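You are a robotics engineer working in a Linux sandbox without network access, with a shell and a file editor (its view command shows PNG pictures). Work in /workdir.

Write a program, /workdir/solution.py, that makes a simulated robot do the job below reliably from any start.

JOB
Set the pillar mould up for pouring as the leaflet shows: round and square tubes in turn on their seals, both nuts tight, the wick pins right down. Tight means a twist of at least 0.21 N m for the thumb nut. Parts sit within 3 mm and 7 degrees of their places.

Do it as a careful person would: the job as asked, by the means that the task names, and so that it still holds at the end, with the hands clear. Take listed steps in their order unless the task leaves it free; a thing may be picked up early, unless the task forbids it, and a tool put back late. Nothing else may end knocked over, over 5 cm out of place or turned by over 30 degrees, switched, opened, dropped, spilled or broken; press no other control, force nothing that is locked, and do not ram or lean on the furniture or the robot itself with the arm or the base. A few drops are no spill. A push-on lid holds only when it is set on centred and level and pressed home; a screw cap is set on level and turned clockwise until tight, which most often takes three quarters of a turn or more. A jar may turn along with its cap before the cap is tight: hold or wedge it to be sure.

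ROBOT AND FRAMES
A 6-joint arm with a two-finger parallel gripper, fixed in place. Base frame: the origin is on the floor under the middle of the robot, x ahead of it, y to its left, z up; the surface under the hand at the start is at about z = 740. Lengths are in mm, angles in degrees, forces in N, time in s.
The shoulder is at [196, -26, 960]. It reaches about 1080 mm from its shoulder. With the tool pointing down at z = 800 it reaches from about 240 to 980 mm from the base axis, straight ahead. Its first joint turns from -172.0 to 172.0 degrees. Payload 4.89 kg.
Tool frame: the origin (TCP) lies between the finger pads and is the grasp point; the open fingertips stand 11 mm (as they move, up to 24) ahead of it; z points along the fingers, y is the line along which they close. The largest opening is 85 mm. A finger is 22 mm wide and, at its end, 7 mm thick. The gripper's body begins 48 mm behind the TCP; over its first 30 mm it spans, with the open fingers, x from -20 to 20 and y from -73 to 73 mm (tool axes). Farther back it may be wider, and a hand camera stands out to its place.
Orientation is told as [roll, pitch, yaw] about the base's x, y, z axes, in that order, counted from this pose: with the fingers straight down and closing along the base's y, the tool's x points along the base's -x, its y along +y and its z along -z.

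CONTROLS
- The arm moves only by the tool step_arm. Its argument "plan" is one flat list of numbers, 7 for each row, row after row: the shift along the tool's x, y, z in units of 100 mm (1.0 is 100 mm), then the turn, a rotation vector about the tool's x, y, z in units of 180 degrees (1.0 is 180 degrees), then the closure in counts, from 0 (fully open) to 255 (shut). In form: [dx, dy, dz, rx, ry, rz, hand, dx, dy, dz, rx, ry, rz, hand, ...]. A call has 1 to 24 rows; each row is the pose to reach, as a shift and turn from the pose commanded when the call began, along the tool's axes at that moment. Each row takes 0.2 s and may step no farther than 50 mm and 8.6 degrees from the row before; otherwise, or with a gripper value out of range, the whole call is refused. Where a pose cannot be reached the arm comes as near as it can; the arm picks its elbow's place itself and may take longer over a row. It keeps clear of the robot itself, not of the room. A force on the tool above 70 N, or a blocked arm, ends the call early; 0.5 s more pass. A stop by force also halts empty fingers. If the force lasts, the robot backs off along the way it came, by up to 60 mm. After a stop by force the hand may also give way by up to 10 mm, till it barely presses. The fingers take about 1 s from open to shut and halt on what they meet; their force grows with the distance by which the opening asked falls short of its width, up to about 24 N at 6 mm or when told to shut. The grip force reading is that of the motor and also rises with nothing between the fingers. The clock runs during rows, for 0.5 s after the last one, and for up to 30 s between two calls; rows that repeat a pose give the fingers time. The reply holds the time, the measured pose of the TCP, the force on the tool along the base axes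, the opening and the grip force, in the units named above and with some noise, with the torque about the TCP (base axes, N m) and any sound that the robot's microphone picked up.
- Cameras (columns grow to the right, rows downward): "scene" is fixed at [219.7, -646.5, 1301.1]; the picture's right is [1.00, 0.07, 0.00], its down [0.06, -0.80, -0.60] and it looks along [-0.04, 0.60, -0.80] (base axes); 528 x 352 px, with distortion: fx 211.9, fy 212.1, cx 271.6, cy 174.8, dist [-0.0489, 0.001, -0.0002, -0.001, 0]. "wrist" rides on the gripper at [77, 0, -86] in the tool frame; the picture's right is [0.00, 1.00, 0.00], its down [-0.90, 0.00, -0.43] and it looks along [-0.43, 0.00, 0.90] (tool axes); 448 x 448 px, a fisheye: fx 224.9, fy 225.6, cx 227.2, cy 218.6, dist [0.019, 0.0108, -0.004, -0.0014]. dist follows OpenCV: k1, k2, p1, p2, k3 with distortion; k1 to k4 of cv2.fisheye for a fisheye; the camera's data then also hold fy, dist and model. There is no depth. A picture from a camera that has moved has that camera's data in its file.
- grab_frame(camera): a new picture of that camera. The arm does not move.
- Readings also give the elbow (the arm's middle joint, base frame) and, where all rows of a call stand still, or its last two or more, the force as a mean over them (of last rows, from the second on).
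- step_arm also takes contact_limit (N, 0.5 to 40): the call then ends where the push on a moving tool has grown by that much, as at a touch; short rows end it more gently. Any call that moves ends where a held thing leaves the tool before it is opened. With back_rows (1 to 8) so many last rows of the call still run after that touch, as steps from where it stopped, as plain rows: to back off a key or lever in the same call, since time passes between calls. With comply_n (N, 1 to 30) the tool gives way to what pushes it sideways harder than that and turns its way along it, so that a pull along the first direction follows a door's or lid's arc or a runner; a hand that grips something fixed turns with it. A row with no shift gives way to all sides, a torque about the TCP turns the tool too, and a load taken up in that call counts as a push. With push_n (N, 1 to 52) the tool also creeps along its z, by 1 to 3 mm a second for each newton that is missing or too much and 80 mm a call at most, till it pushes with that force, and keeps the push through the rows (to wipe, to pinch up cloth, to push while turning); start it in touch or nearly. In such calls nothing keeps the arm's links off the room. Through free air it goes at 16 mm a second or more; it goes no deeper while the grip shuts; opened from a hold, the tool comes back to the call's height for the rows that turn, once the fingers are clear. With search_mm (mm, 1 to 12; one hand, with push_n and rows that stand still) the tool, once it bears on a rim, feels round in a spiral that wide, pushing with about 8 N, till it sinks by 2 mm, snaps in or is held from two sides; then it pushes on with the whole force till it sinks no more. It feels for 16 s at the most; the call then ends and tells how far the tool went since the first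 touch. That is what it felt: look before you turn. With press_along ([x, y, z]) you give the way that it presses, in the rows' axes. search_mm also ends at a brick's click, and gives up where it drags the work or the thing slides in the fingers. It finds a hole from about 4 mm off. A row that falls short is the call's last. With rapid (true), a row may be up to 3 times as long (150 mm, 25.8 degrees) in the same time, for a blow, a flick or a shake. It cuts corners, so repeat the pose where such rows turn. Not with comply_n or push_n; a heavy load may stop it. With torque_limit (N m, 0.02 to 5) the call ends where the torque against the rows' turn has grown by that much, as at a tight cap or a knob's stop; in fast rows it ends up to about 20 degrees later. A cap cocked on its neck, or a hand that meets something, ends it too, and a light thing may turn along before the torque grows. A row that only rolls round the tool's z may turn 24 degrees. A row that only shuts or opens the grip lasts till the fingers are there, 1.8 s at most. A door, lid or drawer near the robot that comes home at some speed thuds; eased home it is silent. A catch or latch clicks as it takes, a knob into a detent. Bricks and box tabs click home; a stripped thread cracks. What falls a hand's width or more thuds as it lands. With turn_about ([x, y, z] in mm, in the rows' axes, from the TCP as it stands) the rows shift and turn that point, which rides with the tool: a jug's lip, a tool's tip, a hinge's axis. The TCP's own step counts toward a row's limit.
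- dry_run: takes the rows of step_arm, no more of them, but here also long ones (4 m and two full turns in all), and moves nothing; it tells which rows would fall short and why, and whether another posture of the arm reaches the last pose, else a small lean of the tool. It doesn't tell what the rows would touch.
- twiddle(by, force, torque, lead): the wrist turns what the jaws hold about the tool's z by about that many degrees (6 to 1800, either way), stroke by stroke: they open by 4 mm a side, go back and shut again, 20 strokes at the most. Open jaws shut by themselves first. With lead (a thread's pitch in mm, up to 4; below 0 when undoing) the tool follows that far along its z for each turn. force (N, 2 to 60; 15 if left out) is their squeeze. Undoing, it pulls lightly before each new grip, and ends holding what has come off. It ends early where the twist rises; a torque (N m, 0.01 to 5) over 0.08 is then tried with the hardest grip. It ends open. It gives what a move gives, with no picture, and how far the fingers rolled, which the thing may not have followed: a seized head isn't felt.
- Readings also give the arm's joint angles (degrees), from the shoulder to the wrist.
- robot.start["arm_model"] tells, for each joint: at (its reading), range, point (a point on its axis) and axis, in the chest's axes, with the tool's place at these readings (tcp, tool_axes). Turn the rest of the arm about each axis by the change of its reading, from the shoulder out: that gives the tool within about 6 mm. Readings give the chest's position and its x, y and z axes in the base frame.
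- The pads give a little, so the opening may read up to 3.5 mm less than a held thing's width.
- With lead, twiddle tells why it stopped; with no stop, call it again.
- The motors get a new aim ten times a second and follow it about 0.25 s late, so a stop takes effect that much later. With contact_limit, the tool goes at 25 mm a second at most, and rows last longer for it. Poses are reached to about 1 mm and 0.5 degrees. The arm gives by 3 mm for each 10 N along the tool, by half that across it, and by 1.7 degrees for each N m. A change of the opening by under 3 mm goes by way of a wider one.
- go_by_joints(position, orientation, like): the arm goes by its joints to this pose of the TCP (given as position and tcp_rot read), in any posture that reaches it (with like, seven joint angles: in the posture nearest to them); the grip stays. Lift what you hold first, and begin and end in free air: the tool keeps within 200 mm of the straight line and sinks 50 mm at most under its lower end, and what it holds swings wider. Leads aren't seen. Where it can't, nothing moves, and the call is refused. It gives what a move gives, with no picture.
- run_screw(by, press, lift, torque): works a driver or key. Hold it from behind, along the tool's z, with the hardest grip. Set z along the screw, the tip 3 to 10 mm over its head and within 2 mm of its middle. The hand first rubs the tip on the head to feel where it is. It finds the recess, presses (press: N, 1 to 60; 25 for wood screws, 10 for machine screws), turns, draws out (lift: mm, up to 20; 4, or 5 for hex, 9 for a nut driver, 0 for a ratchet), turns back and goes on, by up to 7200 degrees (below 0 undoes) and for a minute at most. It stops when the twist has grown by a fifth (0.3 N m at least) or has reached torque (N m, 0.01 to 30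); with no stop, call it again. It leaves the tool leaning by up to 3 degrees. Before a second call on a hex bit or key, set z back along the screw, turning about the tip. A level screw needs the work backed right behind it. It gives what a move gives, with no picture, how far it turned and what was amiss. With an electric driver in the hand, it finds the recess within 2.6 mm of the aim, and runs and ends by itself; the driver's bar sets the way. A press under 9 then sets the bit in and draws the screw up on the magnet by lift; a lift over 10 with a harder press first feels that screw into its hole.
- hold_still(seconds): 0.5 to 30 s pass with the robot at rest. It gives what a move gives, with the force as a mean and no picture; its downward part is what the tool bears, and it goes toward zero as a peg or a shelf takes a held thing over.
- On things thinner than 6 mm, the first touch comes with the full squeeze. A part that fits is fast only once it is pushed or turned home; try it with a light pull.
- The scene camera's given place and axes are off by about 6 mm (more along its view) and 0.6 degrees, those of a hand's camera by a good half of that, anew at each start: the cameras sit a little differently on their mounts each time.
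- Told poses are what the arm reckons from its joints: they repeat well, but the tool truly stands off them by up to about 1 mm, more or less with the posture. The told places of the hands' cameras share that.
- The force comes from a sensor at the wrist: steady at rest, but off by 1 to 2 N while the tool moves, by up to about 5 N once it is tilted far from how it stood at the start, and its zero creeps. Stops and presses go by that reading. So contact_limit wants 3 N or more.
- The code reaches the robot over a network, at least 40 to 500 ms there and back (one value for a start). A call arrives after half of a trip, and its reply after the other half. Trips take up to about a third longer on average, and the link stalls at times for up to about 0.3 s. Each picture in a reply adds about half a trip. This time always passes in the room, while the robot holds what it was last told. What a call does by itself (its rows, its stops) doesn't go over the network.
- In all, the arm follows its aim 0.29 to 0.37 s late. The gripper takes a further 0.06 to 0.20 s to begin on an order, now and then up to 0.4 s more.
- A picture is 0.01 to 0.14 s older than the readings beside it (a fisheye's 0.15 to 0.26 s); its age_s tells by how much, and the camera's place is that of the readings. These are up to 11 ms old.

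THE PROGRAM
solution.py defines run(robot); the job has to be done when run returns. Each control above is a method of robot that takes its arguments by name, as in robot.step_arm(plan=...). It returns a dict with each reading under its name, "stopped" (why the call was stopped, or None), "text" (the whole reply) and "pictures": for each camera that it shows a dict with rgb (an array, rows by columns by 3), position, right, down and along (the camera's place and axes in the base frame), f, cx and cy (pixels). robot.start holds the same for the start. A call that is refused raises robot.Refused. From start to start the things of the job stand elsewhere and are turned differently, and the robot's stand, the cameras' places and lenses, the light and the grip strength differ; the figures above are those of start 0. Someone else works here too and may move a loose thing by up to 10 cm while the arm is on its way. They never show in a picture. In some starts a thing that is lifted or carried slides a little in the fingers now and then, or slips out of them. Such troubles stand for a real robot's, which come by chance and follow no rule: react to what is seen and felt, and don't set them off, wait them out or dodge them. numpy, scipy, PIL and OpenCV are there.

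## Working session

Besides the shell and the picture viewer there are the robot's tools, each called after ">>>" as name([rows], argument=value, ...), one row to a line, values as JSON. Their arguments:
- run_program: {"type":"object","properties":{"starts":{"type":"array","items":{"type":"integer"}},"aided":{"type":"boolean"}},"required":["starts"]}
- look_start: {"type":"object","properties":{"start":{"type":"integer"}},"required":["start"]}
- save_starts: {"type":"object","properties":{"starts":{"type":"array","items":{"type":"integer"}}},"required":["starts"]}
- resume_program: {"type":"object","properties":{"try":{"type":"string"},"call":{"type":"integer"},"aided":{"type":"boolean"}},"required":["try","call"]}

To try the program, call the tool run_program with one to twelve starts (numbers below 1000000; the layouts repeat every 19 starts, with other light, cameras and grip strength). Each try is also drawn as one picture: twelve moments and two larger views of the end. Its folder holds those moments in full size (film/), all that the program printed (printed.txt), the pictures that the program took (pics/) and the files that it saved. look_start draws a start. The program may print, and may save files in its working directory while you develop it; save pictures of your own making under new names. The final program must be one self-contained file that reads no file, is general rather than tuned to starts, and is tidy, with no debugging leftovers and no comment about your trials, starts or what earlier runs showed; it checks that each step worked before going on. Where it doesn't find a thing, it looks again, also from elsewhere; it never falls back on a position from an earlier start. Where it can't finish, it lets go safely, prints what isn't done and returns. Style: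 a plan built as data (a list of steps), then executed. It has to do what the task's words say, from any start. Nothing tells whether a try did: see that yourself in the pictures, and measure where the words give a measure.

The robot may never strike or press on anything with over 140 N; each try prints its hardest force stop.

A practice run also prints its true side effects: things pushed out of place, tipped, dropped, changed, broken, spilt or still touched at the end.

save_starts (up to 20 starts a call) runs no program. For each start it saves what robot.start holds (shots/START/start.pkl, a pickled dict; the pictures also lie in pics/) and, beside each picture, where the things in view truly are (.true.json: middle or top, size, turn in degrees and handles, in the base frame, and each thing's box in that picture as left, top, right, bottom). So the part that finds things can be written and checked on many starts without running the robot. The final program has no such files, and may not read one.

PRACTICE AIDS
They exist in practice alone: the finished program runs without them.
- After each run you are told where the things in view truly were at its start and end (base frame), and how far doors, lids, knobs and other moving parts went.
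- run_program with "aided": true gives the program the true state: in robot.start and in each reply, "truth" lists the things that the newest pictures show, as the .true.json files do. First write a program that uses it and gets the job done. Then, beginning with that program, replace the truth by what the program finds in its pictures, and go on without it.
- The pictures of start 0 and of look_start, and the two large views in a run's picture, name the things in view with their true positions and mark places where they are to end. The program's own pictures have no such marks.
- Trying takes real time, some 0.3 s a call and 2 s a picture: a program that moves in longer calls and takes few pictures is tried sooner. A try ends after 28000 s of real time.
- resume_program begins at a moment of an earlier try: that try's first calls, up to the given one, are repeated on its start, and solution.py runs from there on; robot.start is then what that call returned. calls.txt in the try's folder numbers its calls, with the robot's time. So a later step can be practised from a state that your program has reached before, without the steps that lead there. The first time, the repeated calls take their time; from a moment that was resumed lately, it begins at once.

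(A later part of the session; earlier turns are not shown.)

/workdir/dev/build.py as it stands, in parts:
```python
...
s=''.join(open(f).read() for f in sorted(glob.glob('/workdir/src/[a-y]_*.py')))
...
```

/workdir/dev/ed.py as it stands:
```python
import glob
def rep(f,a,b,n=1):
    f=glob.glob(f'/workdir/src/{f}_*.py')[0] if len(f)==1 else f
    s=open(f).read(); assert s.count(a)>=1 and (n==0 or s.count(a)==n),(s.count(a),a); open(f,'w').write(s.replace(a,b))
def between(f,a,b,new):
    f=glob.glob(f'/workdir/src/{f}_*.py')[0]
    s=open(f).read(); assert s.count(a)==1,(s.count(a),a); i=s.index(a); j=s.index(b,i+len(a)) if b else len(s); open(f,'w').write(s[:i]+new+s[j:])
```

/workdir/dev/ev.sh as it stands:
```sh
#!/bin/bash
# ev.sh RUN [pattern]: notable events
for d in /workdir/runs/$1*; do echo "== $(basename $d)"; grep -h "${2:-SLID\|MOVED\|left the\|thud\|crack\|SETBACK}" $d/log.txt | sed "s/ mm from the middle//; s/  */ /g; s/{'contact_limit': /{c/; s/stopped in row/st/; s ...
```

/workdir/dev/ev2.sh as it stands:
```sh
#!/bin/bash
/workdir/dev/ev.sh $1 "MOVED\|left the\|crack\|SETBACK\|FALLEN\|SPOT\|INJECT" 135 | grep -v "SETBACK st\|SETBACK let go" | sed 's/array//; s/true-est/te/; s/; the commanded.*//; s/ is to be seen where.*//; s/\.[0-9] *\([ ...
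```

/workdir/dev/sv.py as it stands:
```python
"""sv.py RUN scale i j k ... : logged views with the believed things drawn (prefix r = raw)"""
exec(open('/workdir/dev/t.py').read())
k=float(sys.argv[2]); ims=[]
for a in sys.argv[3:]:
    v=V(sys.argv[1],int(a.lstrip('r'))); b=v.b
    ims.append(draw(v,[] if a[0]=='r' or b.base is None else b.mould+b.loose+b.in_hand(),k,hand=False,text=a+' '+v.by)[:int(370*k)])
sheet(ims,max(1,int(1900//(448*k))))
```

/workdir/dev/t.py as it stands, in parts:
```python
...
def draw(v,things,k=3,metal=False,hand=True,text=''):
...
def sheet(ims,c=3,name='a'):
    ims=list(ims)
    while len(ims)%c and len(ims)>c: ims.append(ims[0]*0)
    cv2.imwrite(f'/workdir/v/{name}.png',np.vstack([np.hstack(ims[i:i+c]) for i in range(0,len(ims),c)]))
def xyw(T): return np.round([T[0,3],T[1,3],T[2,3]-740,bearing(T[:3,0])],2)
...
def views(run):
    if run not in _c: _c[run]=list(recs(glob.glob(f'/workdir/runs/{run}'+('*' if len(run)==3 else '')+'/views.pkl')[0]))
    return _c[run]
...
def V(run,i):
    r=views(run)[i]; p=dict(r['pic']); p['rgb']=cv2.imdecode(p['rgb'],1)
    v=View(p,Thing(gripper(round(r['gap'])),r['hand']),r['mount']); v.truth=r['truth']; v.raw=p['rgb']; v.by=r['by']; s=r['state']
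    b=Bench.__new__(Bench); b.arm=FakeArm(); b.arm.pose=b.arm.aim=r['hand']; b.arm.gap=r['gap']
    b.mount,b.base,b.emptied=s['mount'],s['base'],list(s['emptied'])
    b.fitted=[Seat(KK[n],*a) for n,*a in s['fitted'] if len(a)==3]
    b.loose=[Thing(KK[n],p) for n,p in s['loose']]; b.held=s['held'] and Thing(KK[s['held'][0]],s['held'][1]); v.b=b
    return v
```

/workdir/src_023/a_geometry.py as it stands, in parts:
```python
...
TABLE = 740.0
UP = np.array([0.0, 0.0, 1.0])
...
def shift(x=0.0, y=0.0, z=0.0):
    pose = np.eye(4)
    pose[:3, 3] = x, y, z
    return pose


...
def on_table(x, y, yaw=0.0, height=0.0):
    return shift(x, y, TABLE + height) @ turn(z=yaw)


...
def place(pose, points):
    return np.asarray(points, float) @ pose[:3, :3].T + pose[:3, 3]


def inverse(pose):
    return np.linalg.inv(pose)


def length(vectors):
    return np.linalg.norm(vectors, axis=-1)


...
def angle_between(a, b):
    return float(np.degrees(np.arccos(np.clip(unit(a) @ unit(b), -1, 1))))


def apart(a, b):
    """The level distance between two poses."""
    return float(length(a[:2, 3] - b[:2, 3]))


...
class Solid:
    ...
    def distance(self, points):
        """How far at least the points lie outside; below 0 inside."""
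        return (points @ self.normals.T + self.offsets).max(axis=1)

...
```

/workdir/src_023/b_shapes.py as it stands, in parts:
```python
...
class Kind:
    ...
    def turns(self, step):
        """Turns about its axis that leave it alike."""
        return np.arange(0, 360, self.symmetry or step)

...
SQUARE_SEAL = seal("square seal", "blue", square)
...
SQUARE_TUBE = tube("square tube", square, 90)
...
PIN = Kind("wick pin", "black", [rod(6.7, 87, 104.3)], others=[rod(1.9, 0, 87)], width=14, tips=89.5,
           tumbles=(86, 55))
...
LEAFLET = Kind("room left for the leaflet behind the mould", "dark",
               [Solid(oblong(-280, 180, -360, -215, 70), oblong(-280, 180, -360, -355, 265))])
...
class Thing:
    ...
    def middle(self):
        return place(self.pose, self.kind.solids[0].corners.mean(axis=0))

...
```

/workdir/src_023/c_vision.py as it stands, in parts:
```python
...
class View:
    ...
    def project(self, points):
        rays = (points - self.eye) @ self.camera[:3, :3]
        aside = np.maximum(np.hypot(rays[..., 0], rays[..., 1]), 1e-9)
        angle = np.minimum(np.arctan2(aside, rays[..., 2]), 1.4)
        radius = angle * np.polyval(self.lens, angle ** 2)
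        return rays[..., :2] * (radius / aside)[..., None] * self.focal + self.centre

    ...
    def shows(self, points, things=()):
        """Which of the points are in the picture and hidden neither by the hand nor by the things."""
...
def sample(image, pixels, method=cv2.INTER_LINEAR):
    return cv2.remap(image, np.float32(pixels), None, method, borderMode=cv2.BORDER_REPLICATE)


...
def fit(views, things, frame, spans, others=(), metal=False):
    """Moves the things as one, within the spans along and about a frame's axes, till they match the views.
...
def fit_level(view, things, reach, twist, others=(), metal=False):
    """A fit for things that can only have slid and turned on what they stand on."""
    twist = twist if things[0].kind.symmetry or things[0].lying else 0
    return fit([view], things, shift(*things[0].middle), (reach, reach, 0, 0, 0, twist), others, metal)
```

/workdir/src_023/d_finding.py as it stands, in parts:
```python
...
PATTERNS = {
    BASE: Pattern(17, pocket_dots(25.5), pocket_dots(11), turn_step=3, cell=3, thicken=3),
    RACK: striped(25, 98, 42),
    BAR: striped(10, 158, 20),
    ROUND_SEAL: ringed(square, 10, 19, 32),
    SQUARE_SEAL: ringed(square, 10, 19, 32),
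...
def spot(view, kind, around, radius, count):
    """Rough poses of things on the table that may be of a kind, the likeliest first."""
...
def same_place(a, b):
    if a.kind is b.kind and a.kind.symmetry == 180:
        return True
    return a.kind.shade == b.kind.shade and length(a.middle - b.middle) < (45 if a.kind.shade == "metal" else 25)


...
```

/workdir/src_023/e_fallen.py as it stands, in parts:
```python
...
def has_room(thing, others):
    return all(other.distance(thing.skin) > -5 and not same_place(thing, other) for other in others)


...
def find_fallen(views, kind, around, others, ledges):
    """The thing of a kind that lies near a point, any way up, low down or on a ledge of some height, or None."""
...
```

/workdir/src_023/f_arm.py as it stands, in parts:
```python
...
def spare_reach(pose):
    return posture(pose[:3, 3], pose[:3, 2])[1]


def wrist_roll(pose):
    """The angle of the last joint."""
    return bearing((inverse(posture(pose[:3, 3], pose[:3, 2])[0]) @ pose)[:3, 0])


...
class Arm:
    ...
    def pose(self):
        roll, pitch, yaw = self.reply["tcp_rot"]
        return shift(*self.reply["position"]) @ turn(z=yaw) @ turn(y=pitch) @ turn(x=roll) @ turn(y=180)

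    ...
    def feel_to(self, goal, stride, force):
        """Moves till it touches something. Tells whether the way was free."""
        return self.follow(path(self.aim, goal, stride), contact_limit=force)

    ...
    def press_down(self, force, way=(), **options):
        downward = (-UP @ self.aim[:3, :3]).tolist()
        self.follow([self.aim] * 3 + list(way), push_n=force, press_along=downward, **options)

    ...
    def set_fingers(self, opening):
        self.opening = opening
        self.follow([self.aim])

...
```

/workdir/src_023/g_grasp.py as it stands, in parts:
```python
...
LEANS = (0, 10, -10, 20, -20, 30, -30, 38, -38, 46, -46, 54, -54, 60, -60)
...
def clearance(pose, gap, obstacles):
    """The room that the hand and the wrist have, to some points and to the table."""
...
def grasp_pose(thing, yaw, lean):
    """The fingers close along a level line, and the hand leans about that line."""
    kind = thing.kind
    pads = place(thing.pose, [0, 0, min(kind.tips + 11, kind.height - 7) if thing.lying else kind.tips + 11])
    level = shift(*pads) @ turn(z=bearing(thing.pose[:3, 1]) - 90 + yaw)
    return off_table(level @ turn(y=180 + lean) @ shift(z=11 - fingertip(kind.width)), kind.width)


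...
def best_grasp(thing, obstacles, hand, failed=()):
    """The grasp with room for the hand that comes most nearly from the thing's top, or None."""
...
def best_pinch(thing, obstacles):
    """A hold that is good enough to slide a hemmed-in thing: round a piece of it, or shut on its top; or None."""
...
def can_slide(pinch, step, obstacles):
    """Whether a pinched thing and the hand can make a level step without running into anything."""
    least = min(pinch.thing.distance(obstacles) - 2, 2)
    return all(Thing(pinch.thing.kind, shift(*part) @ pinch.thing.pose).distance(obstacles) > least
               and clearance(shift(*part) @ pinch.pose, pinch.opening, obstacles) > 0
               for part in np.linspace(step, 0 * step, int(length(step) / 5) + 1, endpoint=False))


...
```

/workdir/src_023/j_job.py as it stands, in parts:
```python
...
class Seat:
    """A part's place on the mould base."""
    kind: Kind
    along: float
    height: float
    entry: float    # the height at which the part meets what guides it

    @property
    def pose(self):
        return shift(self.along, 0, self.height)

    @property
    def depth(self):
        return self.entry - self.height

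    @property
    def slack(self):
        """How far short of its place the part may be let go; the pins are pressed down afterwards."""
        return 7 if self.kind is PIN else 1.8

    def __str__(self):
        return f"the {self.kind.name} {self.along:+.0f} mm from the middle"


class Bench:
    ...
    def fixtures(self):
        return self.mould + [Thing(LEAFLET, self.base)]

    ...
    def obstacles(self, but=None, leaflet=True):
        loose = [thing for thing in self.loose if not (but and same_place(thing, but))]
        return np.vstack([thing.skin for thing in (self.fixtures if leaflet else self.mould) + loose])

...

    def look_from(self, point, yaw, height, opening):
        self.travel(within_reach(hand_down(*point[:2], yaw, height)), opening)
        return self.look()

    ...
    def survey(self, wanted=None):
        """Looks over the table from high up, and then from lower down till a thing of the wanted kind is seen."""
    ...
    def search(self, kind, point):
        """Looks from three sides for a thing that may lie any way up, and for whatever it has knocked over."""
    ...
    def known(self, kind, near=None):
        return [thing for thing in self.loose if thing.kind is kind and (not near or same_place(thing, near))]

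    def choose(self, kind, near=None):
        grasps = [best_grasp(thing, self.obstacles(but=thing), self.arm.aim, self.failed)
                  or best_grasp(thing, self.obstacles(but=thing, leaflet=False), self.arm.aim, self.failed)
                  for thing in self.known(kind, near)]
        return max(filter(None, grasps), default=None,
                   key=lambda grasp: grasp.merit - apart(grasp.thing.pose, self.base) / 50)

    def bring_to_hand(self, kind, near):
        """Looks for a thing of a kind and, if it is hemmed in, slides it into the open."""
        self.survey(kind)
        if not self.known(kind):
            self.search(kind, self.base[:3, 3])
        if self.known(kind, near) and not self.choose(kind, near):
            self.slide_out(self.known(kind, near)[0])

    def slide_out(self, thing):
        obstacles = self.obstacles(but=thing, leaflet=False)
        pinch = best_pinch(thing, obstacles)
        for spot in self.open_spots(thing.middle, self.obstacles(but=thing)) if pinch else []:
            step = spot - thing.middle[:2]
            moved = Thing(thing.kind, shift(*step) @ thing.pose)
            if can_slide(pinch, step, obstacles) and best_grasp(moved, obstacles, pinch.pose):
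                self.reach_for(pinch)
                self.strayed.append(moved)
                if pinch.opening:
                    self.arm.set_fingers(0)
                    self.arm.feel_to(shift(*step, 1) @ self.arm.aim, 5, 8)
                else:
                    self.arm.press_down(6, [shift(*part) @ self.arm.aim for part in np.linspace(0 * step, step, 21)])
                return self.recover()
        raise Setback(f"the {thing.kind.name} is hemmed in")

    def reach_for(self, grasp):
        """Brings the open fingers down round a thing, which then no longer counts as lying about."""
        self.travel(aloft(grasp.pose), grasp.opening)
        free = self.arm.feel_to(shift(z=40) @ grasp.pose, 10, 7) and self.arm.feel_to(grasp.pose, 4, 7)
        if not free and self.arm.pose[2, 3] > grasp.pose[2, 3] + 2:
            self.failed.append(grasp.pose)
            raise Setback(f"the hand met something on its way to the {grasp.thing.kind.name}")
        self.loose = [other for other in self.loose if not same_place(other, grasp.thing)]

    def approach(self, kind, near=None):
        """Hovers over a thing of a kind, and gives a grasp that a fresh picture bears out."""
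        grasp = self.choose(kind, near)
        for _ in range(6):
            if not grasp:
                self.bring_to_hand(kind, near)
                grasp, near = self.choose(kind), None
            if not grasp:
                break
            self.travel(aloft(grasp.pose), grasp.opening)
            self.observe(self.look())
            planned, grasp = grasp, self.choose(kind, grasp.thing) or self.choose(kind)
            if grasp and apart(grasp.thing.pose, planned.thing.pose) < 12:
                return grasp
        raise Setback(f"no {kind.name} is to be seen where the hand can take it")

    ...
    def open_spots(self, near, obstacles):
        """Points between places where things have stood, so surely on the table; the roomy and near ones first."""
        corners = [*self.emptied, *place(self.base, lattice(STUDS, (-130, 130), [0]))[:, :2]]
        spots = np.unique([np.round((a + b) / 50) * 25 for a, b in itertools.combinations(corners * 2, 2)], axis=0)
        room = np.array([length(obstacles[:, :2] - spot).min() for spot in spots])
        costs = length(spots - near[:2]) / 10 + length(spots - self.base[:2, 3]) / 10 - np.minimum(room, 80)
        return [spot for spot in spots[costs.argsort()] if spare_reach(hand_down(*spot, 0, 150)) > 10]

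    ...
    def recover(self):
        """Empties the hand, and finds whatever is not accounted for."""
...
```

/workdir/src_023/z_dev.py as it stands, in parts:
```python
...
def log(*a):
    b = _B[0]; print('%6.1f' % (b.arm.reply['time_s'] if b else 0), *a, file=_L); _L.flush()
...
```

>>> run_program(starts=[40,41,42,43,44,45])

```text
start 40: the program ran to its end; ended at 1036 s after 460 calls; force stops 0; side effects: none; picture: runs/023_start40/film.png
truly, at the start (base frame, mm): mould base middle [722.0, -310.0, 800.0], turned -134.0 degrees; round mould seal middle [716.0, -102.0, 750.0], turned -140.0 degrees; round mould tube middle [881.0, -56.0, 772.0], turned 30.0 degrees; wick pin middle [466.0, -506.0, 799.0], turned -133.0 degrees; square mould seal middle [695.0, -183.0, 750.0], turned -119.0 degrees; square mould tube middle [809.0, -88.0, 772.0], turned -140.0 degrees; wick pin middle [496.0, -537.0, 799.0], turned -133.0 degrees; round mould seal middle [561.0, -275.0, 750.0], turned 139.0 degrees; round mould tube middle [1025.0, -104.0, 772.0], turned -123.0 degrees; wick pin middle [531.0, -568.0, 799.0], turned -133.0 degrees; square mould seal middle [504.0, -333.0, 750.0], turned 114.0 degrees; square mould tube middle [1057.0, -279.0, 772.0], turned -89.0 degrees; wick pin middle [561.0, -599.0, 799.0], turned -133.0 degrees; round mould seal middle [639.0, -238.0, 750.0], turned -121.0 degrees; round mould tube middle [947.0, -148.0, 772.0], turned 112.0 degrees; wick pin middle [595.0, -629.0, 799.0], turned -133.0 degrees
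truly, at the end (base frame, mm): mould base middle [722.0, -310.0, 800.0], turned -134.0 degrees; round mould seal middle [802.0, -227.0, 764.0], turned -134.0 degrees; round mould tube middle [722.0, -310.0, 799.0], turned 2.0 degrees; wick pin middle [723.0, -310.0, 811.0], turned -104.0 degrees; square mould seal middle [682.0, -352.0, 764.0], turned -134.0 degrees; square mould tube middle [682.0, -352.0, 799.0], turned -134.0 degrees; wick pin middle [642.0, -393.0, 811.0], turned -29.0 degrees; round mould seal middle [722.0, -310.0, 764.0], turned 136.0 degrees; round mould tube middle [803.0, -226.0, 799.0], turned -107.0 degrees; wick pin middle [682.0, -352.0, 811.0], turned -119.0 degrees; square mould seal middle [762.0, -269.0, 764.0], turned 136.0 degrees; square mould tube middle [762.0, -269.0, 799.0], turned -44.0 degrees; wick pin middle [762.0, -268.0, 811.0], turned -104.0 degrees; round mould seal middle [641.0, -393.0, 764.0], turned -135.0 degrees; round mould tube middle [642.0, -394.0, 799.0], turned 99.0 degrees; wick pin middle [803.0, -226.0, 811.0], turned -104.0 degrees
The mould is set up.
sim 1036 real 1574 calls 460 views 89

start 41: the program ran to its end; ended at 1162 s after 463 calls; force stops 0; side effects: none; picture: runs/023_start41/film.png
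truly, at the start (base frame, mm): mould base middle [639.0, -459.0, 800.0], turned -132.0 degrees; round mould seal middle [667.0, -163.0, 750.0], turned -151.0 degrees; round mould tube middle [759.0, -88.0, 772.0], turned 59.0 degrees; wick pin middle [374.0, -610.0, 799.0], turned -139.0 degrees; square mould seal middle [580.0, -365.0, 750.0], turned 153.0 degrees; square mould tube middle [657.0, -326.0, 772.0], turned -138.0 degrees; round mould seal middle [353.0, -445.0, 750.0], turned -69.0 degrees; round mould tube middle [841.0, -179.0, 772.0], turned 53.0 degrees; square mould seal middle [461.0, -455.0, 750.0], turned 158.0 degrees; square mould tube middle [963.0, -438.0, 772.0], turned 143.0 degrees; round mould seal middle [483.0, -306.0, 750.0], turned 38.0 degrees; round mould tube middle [786.0, -262.0, 772.0], turned -115.0 degrees; clamp bar middle [698.0, -538.0, 747.0], turned -132.0 degrees; thumb nut middle [437.0, -544.0, 747.0], turned -26.0 degrees; thumb nut middle [507.0, -635.0, 747.0], turned -71.0 degrees; succulent ornament middle [890.0, -98.0, 755.0], turned -135.0 degrees
truly, at the end (base frame, mm): mould base middle [639.0, -459.0, 800.0], turned -132.0 degrees; round mould seal middle [716.0, -373.0, 764.0], turned -133.0 degrees; round mould tube middle [717.0, -373.0, 799.0], turned 17.0 degrees; wick pin middle [639.0, -460.0, 811.0], turned -132.0 degrees; square mould seal middle [600.0, -503.0, 764.0], turned 137.0 degrees; square mould tube middle [600.0, -503.0, 799.0], turned -132.0 degrees; wick pin middle [561.0, -545.0, 811.0], turned 168.0 degrees; round mould seal middle [639.0, -460.0, 764.0], turned -42.0 degrees; round mould tube middle [639.0, -460.0, 799.0], turned 26.0 degrees; wick pin middle [600.0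, -503.0, 811.0], turned -132.0 degrees; square mould seal middle [677.0, -416.0, 764.0], turned -132.0 degrees; square mould tube middle [678.0, -416.0, 799.0], turned 48.0 degrees; wick pin middle [678.0, -417.0, 811.0], turned -132.0 degrees; round mould seal middle [561.0, -546.0, 764.0], turned 48.0 degrees; round mould tube middle [562.0, -546.0, 799.0], turned -126.0 degrees; wick pin middle [717.0, -373.0, 811.0], turned -132.0 degrees
The mould is set up.
sim 1162 real 1631 calls 463 views 93

start 42: the program ran to its end; ended at 866 s after 435 calls; force stops 0; side effects: none; picture: runs/023_start42/film.png
truly, at the start (base frame, mm): mould base middle [593.0, -398.0, 800.0], turned -134.0 degrees; round mould seal middle [633.0, -219.0, 750.0], turned 56.0 degrees; round mould tube middle [678.0, -113.0, 772.0], turned 98.0 degrees; wick pin middle [305.0, -555.0, 799.0], turned -139.0 degrees; square mould seal middle [519.0, -274.0, 750.0], turned -9.0 degrees; square mould tube middle [794.0, -193.0, 772.0], turned -51.0 degrees; wick pin middle [332.0, -589.0, 799.0], turned -139.0 degrees; round mould seal middle [495.0, -367.0, 750.0], turned 89.0 degrees; round mould tube middle [764.0, -35.0, 772.0], turned -113.0 degrees; wick pin middle [364.0, -623.0, 799.0], turned -139.0 degrees; square mould seal middle [351.0, -360.0, 750.0], turned -135.0 degrees; square mould tube middle [889.0, -249.0, 772.0], turned -68.0 degrees; wick pin middle [391.0, -657.0, 799.0], turned -139.0 degrees; round mould seal middle [420.0, -302.0, 750.0], turned -83.0 degrees; round mould tube middle [814.0, -315.0, 772.0], turned 42.0 degrees; wick pin middle [422.0, -690.0, 799.0], turned -139.0 degrees
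truly, at the end (base frame, mm): mould base middle [593.0, -398.0, 800.0], turned -135.0 degrees; round mould seal middle [593.0, -398.0, 764.0], turned 46.0 degrees; round mould tube middle [593.0, -397.0, 799.0], turned 68.0 degrees; wick pin middle [634.0, -356.0, 811.0], turned -135.0 degrees; square mould seal middle [552.0, -439.0, 764.0], turned 45.0 degrees; square mould tube middle [552.0, -439.0, 799.0], turned -45.0 degrees; wick pin middle [511.0, -481.0, 811.0], turned 166.0 degrees; round mould seal middle [511.0, -480.0, 764.0], turned 135.0 degrees; round mould tube middle [675.0, -315.0, 799.0], turned -142.0 degrees; wick pin middle [552.0, -439.0, 811.0], turned -134.0 degrees; square mould seal middle [633.0, -357.0, 764.0], turned -135.0 degrees; square mould tube middle [633.0, -356.0, 799.0], turned -45.0 degrees; wick pin middle [593.0, -398.0, 811.0], turned -135.0 degrees; round mould seal middle [674.0, -315.0, 764.0], turned -45.0 degrees; round mould tube middle [511.0, -481.0, 799.0], turned 42.0 degrees; wick pin middle [674.0, -315.0, 811.0], turned -135.0 degrees
fit the seals: the round seal is not between the fingers
The mould is set up.
sim 866 real 1347 calls 435 views 86

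start 43: the program ran to its end; ended at 908 s after 438 calls; force stops 0; side effects: none; picture: runs/023_start43/film.png
truly, at the start (base frame, mm): mould base middle [538.0, -330.0, 800.0], turned -131.0 degrees; round mould seal middle [456.0, -138.0, 750.0], turned -49.0 degrees; round mould tube middle [587.0, -19.0, 772.0], turned -148.0 degrees; wick pin middle [246.0, -463.0, 799.0], turned -141.0 degrees; square mould seal middle [514.0, -197.0, 750.0], turned -104.0 degrees; square mould tube middle [665.0, -131.0, 772.0], turned -132.0 degrees; wick pin middle [271.0, -498.0, 799.0], turned -141.0 degrees; round mould seal middle [389.0, -313.0, 750.0], turned -122.0 degrees; round mould tube middle [854.0, -165.0, 772.0], turned -78.0 degrees; wick pin middle [302.0, -533.0, 799.0], turned -141.0 degrees; square mould seal middle [333.0, -387.0, 750.0], turned -160.0 degrees; square mould tube middle [814.0, -253.0, 772.0], turned -59.0 degrees; wick pin middle [327.0, -568.0, 799.0], turned -141.0 degrees; round mould seal middle [420.0, -228.0, 750.0], turned -159.0 degrees; round mould tube middle [673.0, -330.0, 772.0], turned -129.0 degrees; wick pin middle [357.0, -602.0, 799.0], turned -141.0 degrees
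truly, at the end (base frame, mm): mould base middle [538.0, -330.0, 800.0], turned -131.0 degrees; round mould seal middle [614.0, -243.0, 764.0], turned -42.0 degrees; round mould tube middle [538.0, -330.0, 799.0], turned -174.0 degrees; wick pin middle [576.0, -287.0, 811.0], turned -132.0 degrees; square mould seal middle [499.0, -373.0, 764.0], turned -131.0 degrees; square mould tube middle [499.0, -374.0, 799.0], turned -131.0 degrees; wick pin middle [499.0, -373.0, 811.0], turned -131.0 degrees; round mould seal middle [537.0, -330.0, 764.0], turned -131.0 degrees; round mould tube middle [614.0, -243.0, 799.0], turned -119.0 degrees; wick pin middle [461.0, -417.0, 811.0], turned 169.0 degrees; square mould seal middle [576.0, -286.0, 764.0], turned -132.0 degrees; square mould tube middle [576.0, -286.0, 799.0], turned -42.0 degrees; wick pin middle [538.0, -330.0, 811.0], turned -131.0 degrees; round mould seal middle [461.0, -417.0, 764.0], turned -132.0 degrees; round mould tube middle [461.0, -417.0, 799.0], turned -125.0 degrees; wick pin middle [614.0, -243.0, 811.0], turned -132.0 degrees
The mould is set up.
sim 908 real 1384 calls 438 views 88

start 44: the program ran to its end; ended at 756 s after 305 calls; force stops 0; side effects: none; picture: runs/023_start44/film.png
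truly, at the start (base frame, mm): mould base middle [635.0, -437.0, 800.0], turned -119.0 degrees; round mould seal middle [645.0, -237.0, 750.0], turned -112.0 degrees; round mould tube middle [679.0, -115.0, 772.0], turned -93.0 degrees; wick pin middle [332.0, -604.0, 799.0], turned -134.0 degrees; square mould seal middle [602.0, -293.0, 750.0], turned -135.0 degrees; square mould tube middle [753.0, -247.0, 772.0], turned -150.0 degrees; wick pin middle [362.0, -635.0, 799.0], turned -134.0 degrees; round mould seal middle [465.0, -434.0, 750.0], turned -40.0 degrees; round mould tube middle [778.0, -160.0, 772.0], turned -128.0 degrees; wick pin middle [397.0, -666.0, 799.0], turned -134.0 degrees; square mould seal middle [356.0, -461.0, 750.0], turned 74.0 degrees; square mould tube middle [972.0, -426.0, 772.0], turned -161.0 degrees; wick pin middle [427.0, -698.0, 799.0], turned -134.0 degrees; round mould seal middle [481.0, -311.0, 750.0], turned -27.0 degrees; round mould tube middle [832.0, -308.0, 772.0], turned 16.0 degrees; wick pin middle [460.0, -727.0, 799.0], turned -134.0 degrees
truly, at the end (base frame, mm): mould base middle [635.0, -437.0, 800.0], turned -119.0 degrees; round mould seal middle [634.0, -437.0, 764.0], turned -119.0 degrees; round mould tube middle [679.0, -115.0, 772.0], turned -93.0 degrees; wick pin middle [332.0, -604.0, 799.0], turned -134.0 degrees; square mould seal middle [606.0, -487.0, 764.0], turned -119.0 degrees; square mould tube middle [606.0, -487.0, 799.0], turned -119.0 degrees; wick pin middle [362.0, -635.0, 799.0], turned -134.0 degrees; round mould seal middle [578.0, -538.0, 764.0], turned -29.0 degrees; round mould tube middle [635.0, -437.0, 799.0], turned -157.0 degrees; wick pin middle [397.0,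 -666.0, 799.0], turned -134.0 degrees; square mould seal middle [663.0, -387.0, 764.0], turned 151.0 degrees; square mould tube middle [972.0, -426.0, 772.0], turned -161.0 degrees; wick pin middle [427.0, -698.0, 799.0], turned -134.0 degrees; round mould seal middle [691.0, -336.0, 764.0], turned -30.0 degrees; round mould tube middle [578.0, -538.0, 799.0], turned 16.0 degrees; wick pin middle [460.0, -727.0, 799.0], turned -134.0 degrees
fit the tubes: stopped in row 15: the held thing left the tool; the commanded pose is now the measured one
fit the tubes: stopped in row 13: the held thing left the tool; the commanded pose is now the measured one
fit the tubes: the square tube is hemmed in
fit the tubes: the square tube is hemmed in
fit the tubes: the square tube is hemmed in
fit the tubes: the square tube is hemmed in
fit the tubes: the square tube is hemmed in
fit the tubes: the square tube is hemmed in
fit the tubes: the square tube is hemmed in
Not done: fit the tubes; fit the clamp bar; put the nuts on; run the nuts down; tighten the nuts; check that the nuts are down; fit the wick pins; press the wick pins down; take the hand away
sim 756 real 980 calls 305 views 102

start 45: the program ran to its end; ended at 920 s after 437 calls; force stops 0; side effects: none; picture: runs/023_start45/film.png
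truly, at the start (base frame, mm): mould base middle [652.0, -367.0, 800.0], turned -140.0 degrees; round mould seal middle [709.0, -150.0, 750.0], turned -35.0 degrees; round mould tube middle [768.0, -111.0, 772.0], turned -130.0 degrees; wick pin middle [340.0, -517.0, 799.0], turned -139.0 degrees; square mould seal middle [633.0, -229.0, 750.0], turned -94.0 degrees; square mould tube middle [807.0, -193.0, 772.0], turned -130.0 degrees; wick pin middle [367.0, -550.0, 799.0], turned -139.0 degrees; round mould seal middle [503.0, -351.0, 750.0], turned 36.0 degrees; round mould tube middle [899.0, -217.0, 772.0], turned 20.0 degrees; wick pin middle [399.0, -584.0, 799.0], turned -139.0 degrees; square mould seal middle [420.0, -387.0, 750.0], turned 26.0 degrees; square mould tube middle [1045.0, -260.0, 772.0], turned 152.0 degrees; wick pin middle [426.0, -618.0, 799.0], turned -139.0 degrees; round mould seal middle [549.0, -280.0, 750.0], turned -89.0 degrees; round mould tube middle [801.0, -402.0, 772.0], turned -147.0 degrees; wick pin middle [457.0, -651.0, 799.0], turned -139.0 degrees
truly, at the end (base frame, mm): mould base middle [652.0, -367.0, 800.0], turned -140.0 degrees; round mould seal middle [741.0, -293.0, 764.0], turned -50.0 degrees; round mould tube middle [652.0, -367.0, 799.0], turned -165.0 degrees; wick pin middle [742.0, -293.0, 811.0], turned -96.0 degrees; square mould seal middle [607.0, -404.0, 764.0], turned -51.0 degrees; square mould tube middle [607.0, -404.0, 799.0], turned -140.0 degrees; wick pin middle [652.0, -367.0, 811.0], turned -110.0 degrees; round mould seal middle [562.0, -441.0, 764.0], turned 39.0 degrees; round mould tube middle [742.0, -293.0, 799.0], turned 0.0 degrees; wick pin middle [563.0, -441.0,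 811.0], turned -35.0 degrees; square mould seal middle [696.0, -330.0, 764.0], turned 39.0 degrees; square mould tube middle [697.0, -330.0, 799.0], turned -141.0 degrees; wick pin middle [607.0, -404.0, 811.0], turned -126.0 degrees; round mould seal middle [652.0, -367.0, 764.0], turned -51.0 degrees; round mould tube middle [563.0, -441.0, 799.0], turned -138.0 degrees; wick pin middle [697.0, -330.0, 811.0], turned -111.0 degrees
The mould is set up.
sim 920 real 1392 calls 437 views 86
```

```bash
cd /workdir && dev/ev2.sh 023_start44 | head -14; grep -h pressed runs/023*/log.txt | awk '{printf "%s ", $3}'; echo; sed -i 's/b.mount,b.base,b.emptied=/b.failed=[]; b.mount,b.base,b.emptied=/' dev/t.py; python3 - <<'E'
exec(open('/workdir/dev/t.py').read())
v=V('023_start44',101); b=v.b
for t in b.loose: print(t.kind.name,xyw(t.pose),xyw(inverse(b.base)@t.pose))
t=b.known(SQUARE_TUBE)[0]; obs=b.obstacles(but=t,leaflet=False)
for yaw in t.kind.turns(15):
    for lean in LEANS:
        p=grasp_pose(t,yaw,lean)
        if spare_reach(p)>-25: print(yaw,lean,round(spare_reach(p)),round(spare_reach(shift(z=45)@p)),round(wrist_roll(p)),round(clearance(p,50,obs),1))
E
python3 dev/sv.py 023_start44 1.4 100 101
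```

```text
== 023_start44
 265 #131 {} [769, -378, 846] gap 0 j6 -67 st 15: the held thing left the tool
 285 v37 FALLEN square tube (([ 806, -290, 761. ]), 90, '') 34s
 331 SPOT square tube [ 825. -325. 772] tilt 0 lean 60
 365 #162 {} [756, -387, 847] gap 0 j6 60 st 13: the held thing left the tool
 381 v45 FALLEN square tube (([ 843, -362, 761. ]), 90, '') 42s
 428 SPOT square tube [ 825. -350. 772] tilt 0 lean 60
 590 v75 FALLEN square tube (([ 664, -386, 761. ]), 90, '') 37s
 590 SPOT slide square tube [ 664 -386 761. ]
 590 SETBACK the square tube is hemmed in v77 0.62/0.55 [635, -436, 929]
 636 SPOT slide square tube [ 664 -386 761. ]
 636 SETBACK the square tube is hemmed in v81 0.00/0.00 [861, -307, 1040]
 659 SPOT slide square tube [ 664 -386 761. ]
 659 SETBACK the square tube is hemmed in v85 0.00/0.00 [861, -307, 1040]
0.1 -0.1 0.6 0.6 0.8 0.7 0.3 -0.4 -0.5 0.2 -0.0 0.1 -0.1 -0.0 -0.3 -0.4 0.3 0.3 0.1 0.3 0.2 -0.0 -0.0 0.4 0.5 0.6 0.6 0.6 -0.2 -0.1 0.3 0.6 0.5 0.2 0.6 
square tube [ 680.29 -357.9    21.   -119.35] [  90.75   -1.42 -719.    179.96]
round tube [ 679.39 -114.37    0.      0.  ] [ 302.65  118.61 -740.    -60.68]
clamp bar [ 713.49 -568.3     0.     48.64] [ -76.45 -133.38 -740.    -12.05]
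pin rack [ 394.55 -667.34    0.    135.96] [-318.97   96.21 -740.     75.28]
thumb nut [ 408.92 -570.98    0.      0.  ] [-227.92  130.87 -740.    -60.68]
thumb nut [ 537.49 -681.64    0.      0.  ] [-261.45  -35.42 -740.    -60.68]
wick pin [ 459.26 -729.9     6.3   135.96] [-341.84    9.17 -733.7    75.28]
wick pin [ 426.9  -698.62    6.3   135.96] [-330.4    52.69 -733.7    75.28]
wick pin [ 394.55 -667.34    6.3   135.96] [-318.97   96.21 -733.7    75.28]
wick pin [ 362.2  -636.06    6.3   135.96] [-307.54  139.74 -733.7    75.28]
wick pin [ 329.85 -604.78    6.3   135.96] [-296.1   183.26 -733.7    75.28]
0 0 207 202 74 -4.3
0 10 202 196 71 -13.9
0 -10 210 205 78 -3.4
0 20 194 188 66 -16.0
0 -20 211 207 81 -16.6
0 30 183 178 62 -12.8
0 -30 209 206 84 -21.5
0 38 173 169 57 -15.6
0 -38 206 205 86 -20.8
0 46 160 157 51 -23.2
0 -46 202 202 88 -32.7
0 54 146 144 45 -36.1
0 -54 196 198 91 -41.3
0 60 133 131 39 -37.6
0 -60 191 195 94 -40.9
90 0 207 202 -16 -17.1
90 10 160 154 -15 -15.6
90 -10 252 247 -16 -17.6
90 20 113 107 -13 -16.0
90 -20 292 290 -17 -17.7
90 30 66 60 -12 -10.8
90 -30 326 326 -17 -13.3
90 38 29 24 -10 -8.9
90 -38 345 349 -16 -10.4
90 46 -5 -9 -9 -5.6
90 -46 358 365 -15 -6.9
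90 -54 361 372 -13 -8.6
90 -60 358 372 -12 -22.2
180 0 207 202 -106 -4.3
180 10 210 205 -102 -3.4
180 -10 202 196 -109 -13.9
180 20 211 207 -99 -3.4
180 -20 194 188 -114 -16.0
180 30 209 206 -96 -3.4
180 -30 183 178 -118 -19.8
180 38 206 205 -94 -11.8
180 -38 173 169 -123 -19.7
180 46 202 202 -92 -32.7
180 -46 160 157 -129 -23.2
180 54 196 198 -89 -41.3
180 -54 146 144 -135 -36.1
180 60 191 195 -86 -40.9
180 -60 133 131 -141 -37.6
270 0 207 202 164 -17.1
270 10 252 247 164 -17.6
270 -10 160 154 165 -15.6
270 20 292 290 163 -17.7
270 -20 113 107 167 -16.0
270 30 326 326 163 -13.3
270 -30 66 60 168 -10.8
270 38 345 349 164 -10.4
270 -38 29 24 170 -8.9
270 46 358 365 165 -6.9
270 -46 -5 -9 171 -5.6
270 54 361 372 167 -5.9
270 60 358 372 168 -19.1
```

View /workdir/v/a.png

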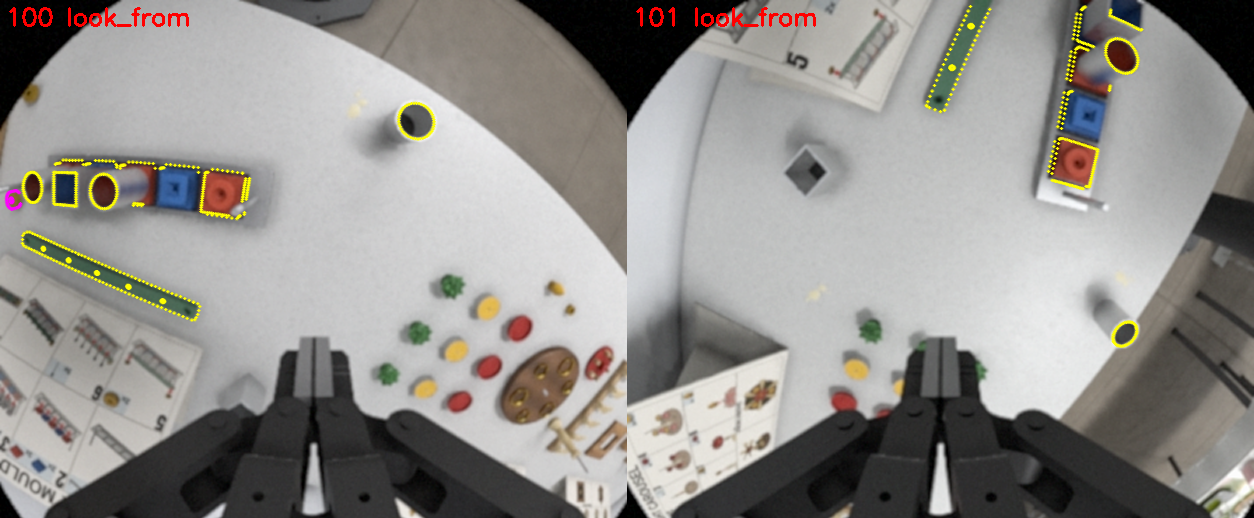

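```bash
cd /workdir && cat > dev/miss.py <<'E'
exec(open('/workdir/dev/t.py').read())
run='023_start44'; T=Thing(SQUARE_TUBE,on_table(972,-426,-161)); ims=[]
for i,r in enumerate(views(run)):
    if r['by'] not in('look_from','approach') or r['state']['base'] is None or i>85: continue
    v=V(run,i); b=v.b; ang=angle_between(v.eye-T.middle,UP)
    if ang>50: continue
    others=b.fixtures
    m=fit_level(v,[T],7,15,others); t=Thing(T.kind,m.pose); w=fit_level(v,[t],1,0,others,metal=True)
    if m.seen<.5: continue
    sp=[round(apart(p,T.pose)) for p in spot(v,T.kind,v.eye,v.eye[2]-TABLE,14)]
    ring=PATTERNS[t.kind].strong; pts=np.array([ring,.6*ring,.15*ring])+65*UP; c=sample(v.rgb,v.project(place(t.pose,pts)))
    tint=np.ptp(ndimage.uniform_filter1d(c,3,axis=1,mode='wrap'),axis=2)
    print(i,r['by'],'ang %.0f h %.0f'%(ang,v.eye[2]-740),'spot',min(sp,default=None),'fit %.2f/%.2f whole %.2f'%(m.quality,m.seen,w.quality),'tint %.3f light %.2f'%(np.percentile(tint,90),np.percentile(c,85)))
    p=np.int32(v.project(T.middle)); im=draw(v,[],5,hand=False); im=cv2.getRectSubPix(im,(300,300),tuple(map(float,p*5))); cv2.putText(im,str(i),(5,25),0,.8,(0,0,255),2); ims.append(im)
sheet(ims,6)
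E
python3 dev/miss.py; grep observe runs/023_start44/log.txt | awk '{printf "%s:%s ", $2,$7}'
```

```text
v7:0 v8:1 v9:1 v10:1 v11:1 v15:1 v19:1 v23:1 v27:1 v31:1 v35:1 v40:1 v43:1 v48:1 v51:1 v55:0 v59:0 v60:0 v61:0 v62:0 v63:0 v64:0 v65:0 v66:0 v67:0 v68:0 v69:0 v70:0 v71:0 v72:0 v73:0 v74:0 v78:1 v79:1 v80:1 v81:1 v82:1 v83:1 v84:1 v85:1 v86:1 v87:1 v88:1 v89:1 v90:1 v91:1 v92:1 v93:1 v94:1 v95:1 v96:1 v97:1 v98:1 v99:1 v100:1 v101:1 Traceback (most recent call last):
  File "/workdir/dev/miss.py", line 15, in <module>
    sheet(ims,6)
    ~~~~~^^^^^^^
  File "<string>", line 38, in sheet
    return _nx.concatenate(arrs, 0, dtype=dtype, casting=casting)
           ~~~~~~~~~~~~~~~^^^^^^^^^^^^^^^^^^^^^^^^^^^^^^^^^^^^^^^
ValueError: need at least one array to concatenate
```

View /workdir/v/a.png

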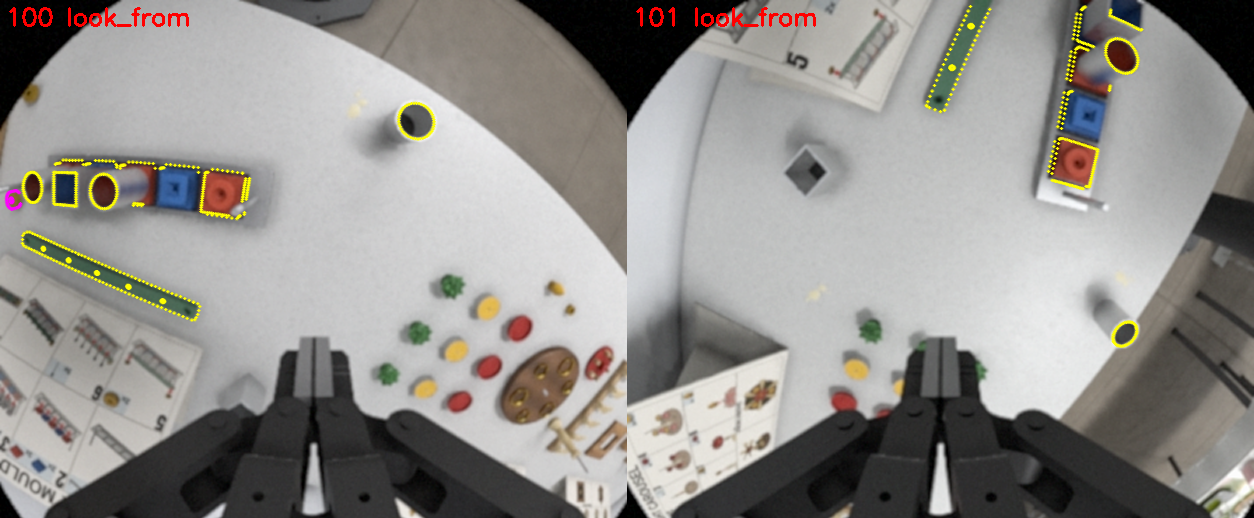

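```bash
cd /workdir && python3 - <<'E'
exec(open('dev/ed.py').read())
rep('j','''    @property
    def fixtures(self):
        return self.mould + [Thing(LEAFLET, self.base)]

''','')
rep('j','''        return np.vstack([thing.skin for thing in (self.fixtures if leaflet else self.mould) + loose])''','''        return np.vstack([thing.skin for thing in self.mould + loose + [Thing(LEAFLET, self.base)] * leaflet])''')
rep('j','self.fixtures','self.mould',0)
rep('e','''    return all(other.distance(thing.skin) > -5 and not same_place(thing, other) for other in others)''','''    return all(other.distance(thing.skin) > -5 and thing.distance(other.skin) > -11 and not same_place(thing, other)
               for other in others)''')
between('j','    def bring_to_hand','    def reach_for','''    def bring_to_hand(self, kind, near):
        """Looks for a thing of a kind and, if it is hemmed in, slides it into the open."""
        self.survey(kind)
        if not self.choose(kind, near) and not any(self.slide_out(thing) for thing in self.known(kind, near)):
            self.loose = [thing for thing in self.loose if thing not in self.known(kind, near)]
            self.search(kind, self.base[:3, 3])

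    def slide_out(self, thing):
        """Slides a thing to where it can be grasped. Tells whether there was a way."""
        obstacles = self.obstacles(but=thing, leaflet=False)
        pinch = best_pinch(thing, obstacles)
        for spot in self.open_spots(thing.middle, self.obstacles(but=thing)) if pinch else []:
            step = spot - thing.middle[:2]
            moved = Thing(thing.kind, shift(*step) @ thing.pose)
            if can_slide(pinch, step, obstacles) and best_grasp(moved, obstacles, pinch.pose):
                self.reach_for(pinch)
                self.strayed.append(moved)
                if pinch.opening:
                    self.arm.set_fingers(0)
                    self.arm.feel_to(shift(*step, 1) @ self.arm.aim, 5, 8)
                else:
                    self.arm.press_down(6, [shift(*part) @ self.arm.aim for part in np.linspace(0 * step, step, 21)])
                self.recover()
                return True
        return False

''')
E
sed -i 's/b.fixtures/b.mould/' dev/miss.py; python3 dev/miss.py; grep -n "def approach" -A18 src/j_job.py
```

```text
10 look_from ang 23 h 384 spot 1 fit 0.98/0.98 whole 0.76 tint 0.010 light 0.39
31 approach ang 42 h 242 spot 1 fit 0.98/0.98 whole 0.71 tint 0.011 light 0.28
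37 look_from ang 40 h 273 spot 1 fit 0.97/0.98 whole 0.75 tint 0.012 light 0.31
39 look_from ang 45 h 273 spot 1 fit 0.98/0.98 whole 0.77 tint 0.014 light 0.30
43 approach ang 46 h 243 spot 1 fit 0.94/0.98 whole 0.73 tint 0.010 light 0.30
45 look_from ang 41 h 273 spot 0 fit 0.97/0.98 whole 0.75 tint 0.014 light 0.29
47 look_from ang 46 h 273 spot 1 fit 0.99/0.98 whole 0.80 tint 0.014 light 0.30
51 approach ang 49 h 243 spot 166 fit 1.00/0.53 whole 0.91 tint 0.012 light 0.31
62 look_from ang 23 h 383 spot 1 fit 0.98/0.98 whole 0.76 tint 0.009 light 0.38
64 look_from ang 26 h 284 spot 0 fit 0.98/0.98 whole 0.78 tint 0.011 light 0.38
81 look_from ang 23 h 383 spot 1 fit 0.98/0.98 whole 0.72 tint 0.010 light 0.39
85 look_from ang 23 h 384 spot 1 fit 0.98/0.98 whole 0.74 tint 0.008 light 0.38
248:    def approach(self, kind, near=None):
249-        """Hovers over a thing of a kind, and gives a grasp that a fresh picture bears out."""
250-        grasp = self.choose(kind, near)
251-        for _ in range(6):
252-            if not grasp:
253-                self.bring_to_hand(kind, near)
254-                grasp, near = self.choose(kind), None
255-            if not grasp:
256-                break
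257-            self.travel(aloft(grasp.pose), grasp.opening)
258-            self.observe(self.look())
259-            planned, grasp = grasp, self.choose(kind, grasp.thing) or self.choose(kind)
260-            if grasp and apart(grasp.thing.pose, planned.thing.pose) < 12:
261-                return grasp
262-        raise Setback(f"no {kind.name} is to be seen where the hand can take it")
263-
264-    def confirm(self, thing):
265-        """The pose of a thing that should be between the open fingers."""
266-        kind, view = thing.kind, self.look()
```

```bash
cd /workdir && grep -c fixtures src/*.py | tr '\n' ' ' && cat > dev/reg_fallen.py <<'E'
exec(open('/workdir/dev/t.py').read())
for run,i,kind in (('023_start44',75,SQUARE_TUBE),('023_start44',37,SQUARE_TUBE),('021_start14',82,SQUARE_TUBE),('021_start7',101,PIN),('021_start10',30,SQUARE_SEAL)):
    vs=[V(run,i+k) for k in range(3)]; b=vs[0].b
    ledges={s.height+s.kind.height for s in b.fitted}|{113}
    t=find_fallen(vs,kind,vs[1].hand.pose[:3,3],b.mould+b.loose,ledges)
    print(run,i,kind.name,t and (t.middle,round(t.tilt)),flush=True)
E
python3 dev/reg_fallen.py; python3 dev/build.py
```

```text
src/a_geometry.py:0 src/b_shapes.py:0 src/c_vision.py:0 src/d_finding.py:0 src/e_fallen.py:0 src/f_arm.py:0 src/g_grasp.py:0 src/j_job.py:0 src/z_dev.py:0 023_start44 75 square tube (array([ 806.45, -584.82,  761.  ]), 90)
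023_start44 37 square tube (array([ 806.9 , -290.24,  761.  ]), 90)
021_start14 82 square tube (array([ 517.48, -296.11,  801.  ]), 6)
021_start7 101 wick pin (array([ 413.2 , -464.24,  747.39]), 86)
021_start10 30 square seal (array([ 640.11, -215.14,  746.5 ]), 0)
1678 lines
```

```bash
cd /workdir && cat > dev/ph.py <<'E'
exec(open('/workdir/dev/t.py').read())
import re
ims=[]
def stats(vs,t,others):
    out=[]
    for v in vs:
        m=fit([v],[t],shift(*t.middle),(.5,.5,0,0,0,0),others,metal=True)
        pts=t.middle+0.7*(t.skin-t.middle); ok=v.shows(pts,others)
        c=sample(v.rgb,v.project(pts[ok])[None])[0] if ok.any() else np.zeros((1,3))
        out.append('%.2f/%.2f L%.2f,%.2f T%.3f'%(m.quality,m.seen,*np.percentile(c.mean(1),[20,50]),np.median(np.ptp(c,axis=1))))
    return ' | '.join(out)
for d in sorted(glob.glob('runs/0[12]*/log.txt')):
    run=d.split('/')[1]
    if run[:3]<'017': continue
    for m in re.finditer(r'v(\d+) FALLEN (\w+ tube) \(array\(\[([^\]]*)\]\), (\d+)',open(d).read()):
        i=int(m[1]); p=np.array(eval(m[3]))
        if i+3>=len(views(run)): continue
        b=V(run,i+3).b; ts=[t for t in b.loose if length(t.middle-p)<3]
        if not ts: continue
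        vs=[V(run,i+k) for k in range(3)]; t=ts[0]
        print(run,i,m[2],m[4],stats(vs,t,b.mould+[o for o in b.loose if o is not t]))
run='023_start44'; vs=[V(run,75+k) for k in range(3)]; b=vs[0].b
t=find_fallen(vs,SQUARE_TUBE,vs[1].hand.pose[:3,3],b.mould+b.loose,{35,92,113}); print(stats(vs,t,b.mould+b.loose))
sheet([draw(v,[t],1.4,True,False) for v in vs])
E
python3 dev/ph.py
```

```text
017_start19 33 round tube 0 0.85/0.99 L0.12,0.36 T0.006 | 0.78/0.99 L0.29,0.35 T0.008 | 0.85/0.99 L0.33,0.37 T0.010
017_start23 55 square tube 0 0.82/0.99 L0.13,0.22 T0.005 | 0.78/0.99 L0.31,0.37 T0.008 | 0.85/0.79 L0.35,0.48 T0.007
020_start10 46 round tube 90 0.81/0.99 L0.66,0.83 T0.015 | 0.87/0.99 L0.70,0.79 T0.016 | 0.96/0.99 L0.72,0.76 T0.019
020_start12 41 round tube 0 0.81/0.99 L0.28,0.37 T0.010 | 0.76/0.99 L0.27,0.37 T0.009 | 0.79/0.99 L0.32,0.38 T0.011
020_start12 50 square tube 0 0.78/0.99 L0.19,0.39 T0.009 | 0.76/0.88 L0.33,0.64 T0.017 | 0.69/0.99 L0.34,0.45 T0.016
020_start7 38 round tube 90 0.80/0.99 L0.68,0.77 T0.026 | 0.83/0.86 L0.68,0.77 T0.021 | 0.86/0.99 L0.67,0.72 T0.021
020_start7 62 round tube 90 0.76/0.99 L0.64,0.84 T0.016 | 0.81/0.99 L0.69,0.85 T0.027 | 0.82/0.99 L0.64,0.77 T0.029
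020_start8 41 round tube 0 0.84/0.99 L0.25,0.37 T0.013 | 0.79/0.99 L0.28,0.38 T0.012 | 0.90/0.99 L0.28,0.39 T0.011
021_start10 58 square tube 0 0.87/0.99 L0.17,0.34 T0.006 | 0.80/0.99 L0.29,0.35 T0.006 | 0.88/0.99 L0.31,0.36 T0.009
021_start14 57 round tube 0 0.80/0.99 L0.22,0.37 T0.008 | 0.83/0.99 L0.25,0.38 T0.008 | 0.83/0.99 L0.26,0.40 T0.010
021_start14 82 square tube 6 0.91/0.99 L0.21,0.58 T0.022 | 0.79/0.99 L0.28,0.65 T0.031 | 0.81/0.93 L0.52,0.71 T0.033
021_start15 49 round tube 0 0.72/0.99 L0.24,0.38 T0.006 | 0.74/0.99 L0.26,0.38 T0.008 | 0.81/0.99 L0.30,0.40 T0.012
023_start44 37 square tube 90 0.84/0.99 L0.86,0.93 T0.023 | 0.78/0.99 L0.80,0.82 T0.023 | 0.75/0.58 L0.24,0.42 T0.009
023_start44 45 square tube 90 0.83/0.99 L0.79,0.81 T0.027 | 0.69/0.99 L0.87,0.88 T0.040 | 0.75/0.99 L0.60,0.85 T0.024
023_start44 75 square tube 90 0.85/0.99 L0.25,0.40 T0.430 | 0.69/0.42 L0.21,0.38 T0.412 | 0.72/0.15 L0.32,0.49 T0.523
0.72/0.99 L0.81,0.99 T0.047 | 0.61/0.10 L0.07,0.11 T0.014 | 0.68/0.99 L0.74,1.01 T0.051
```

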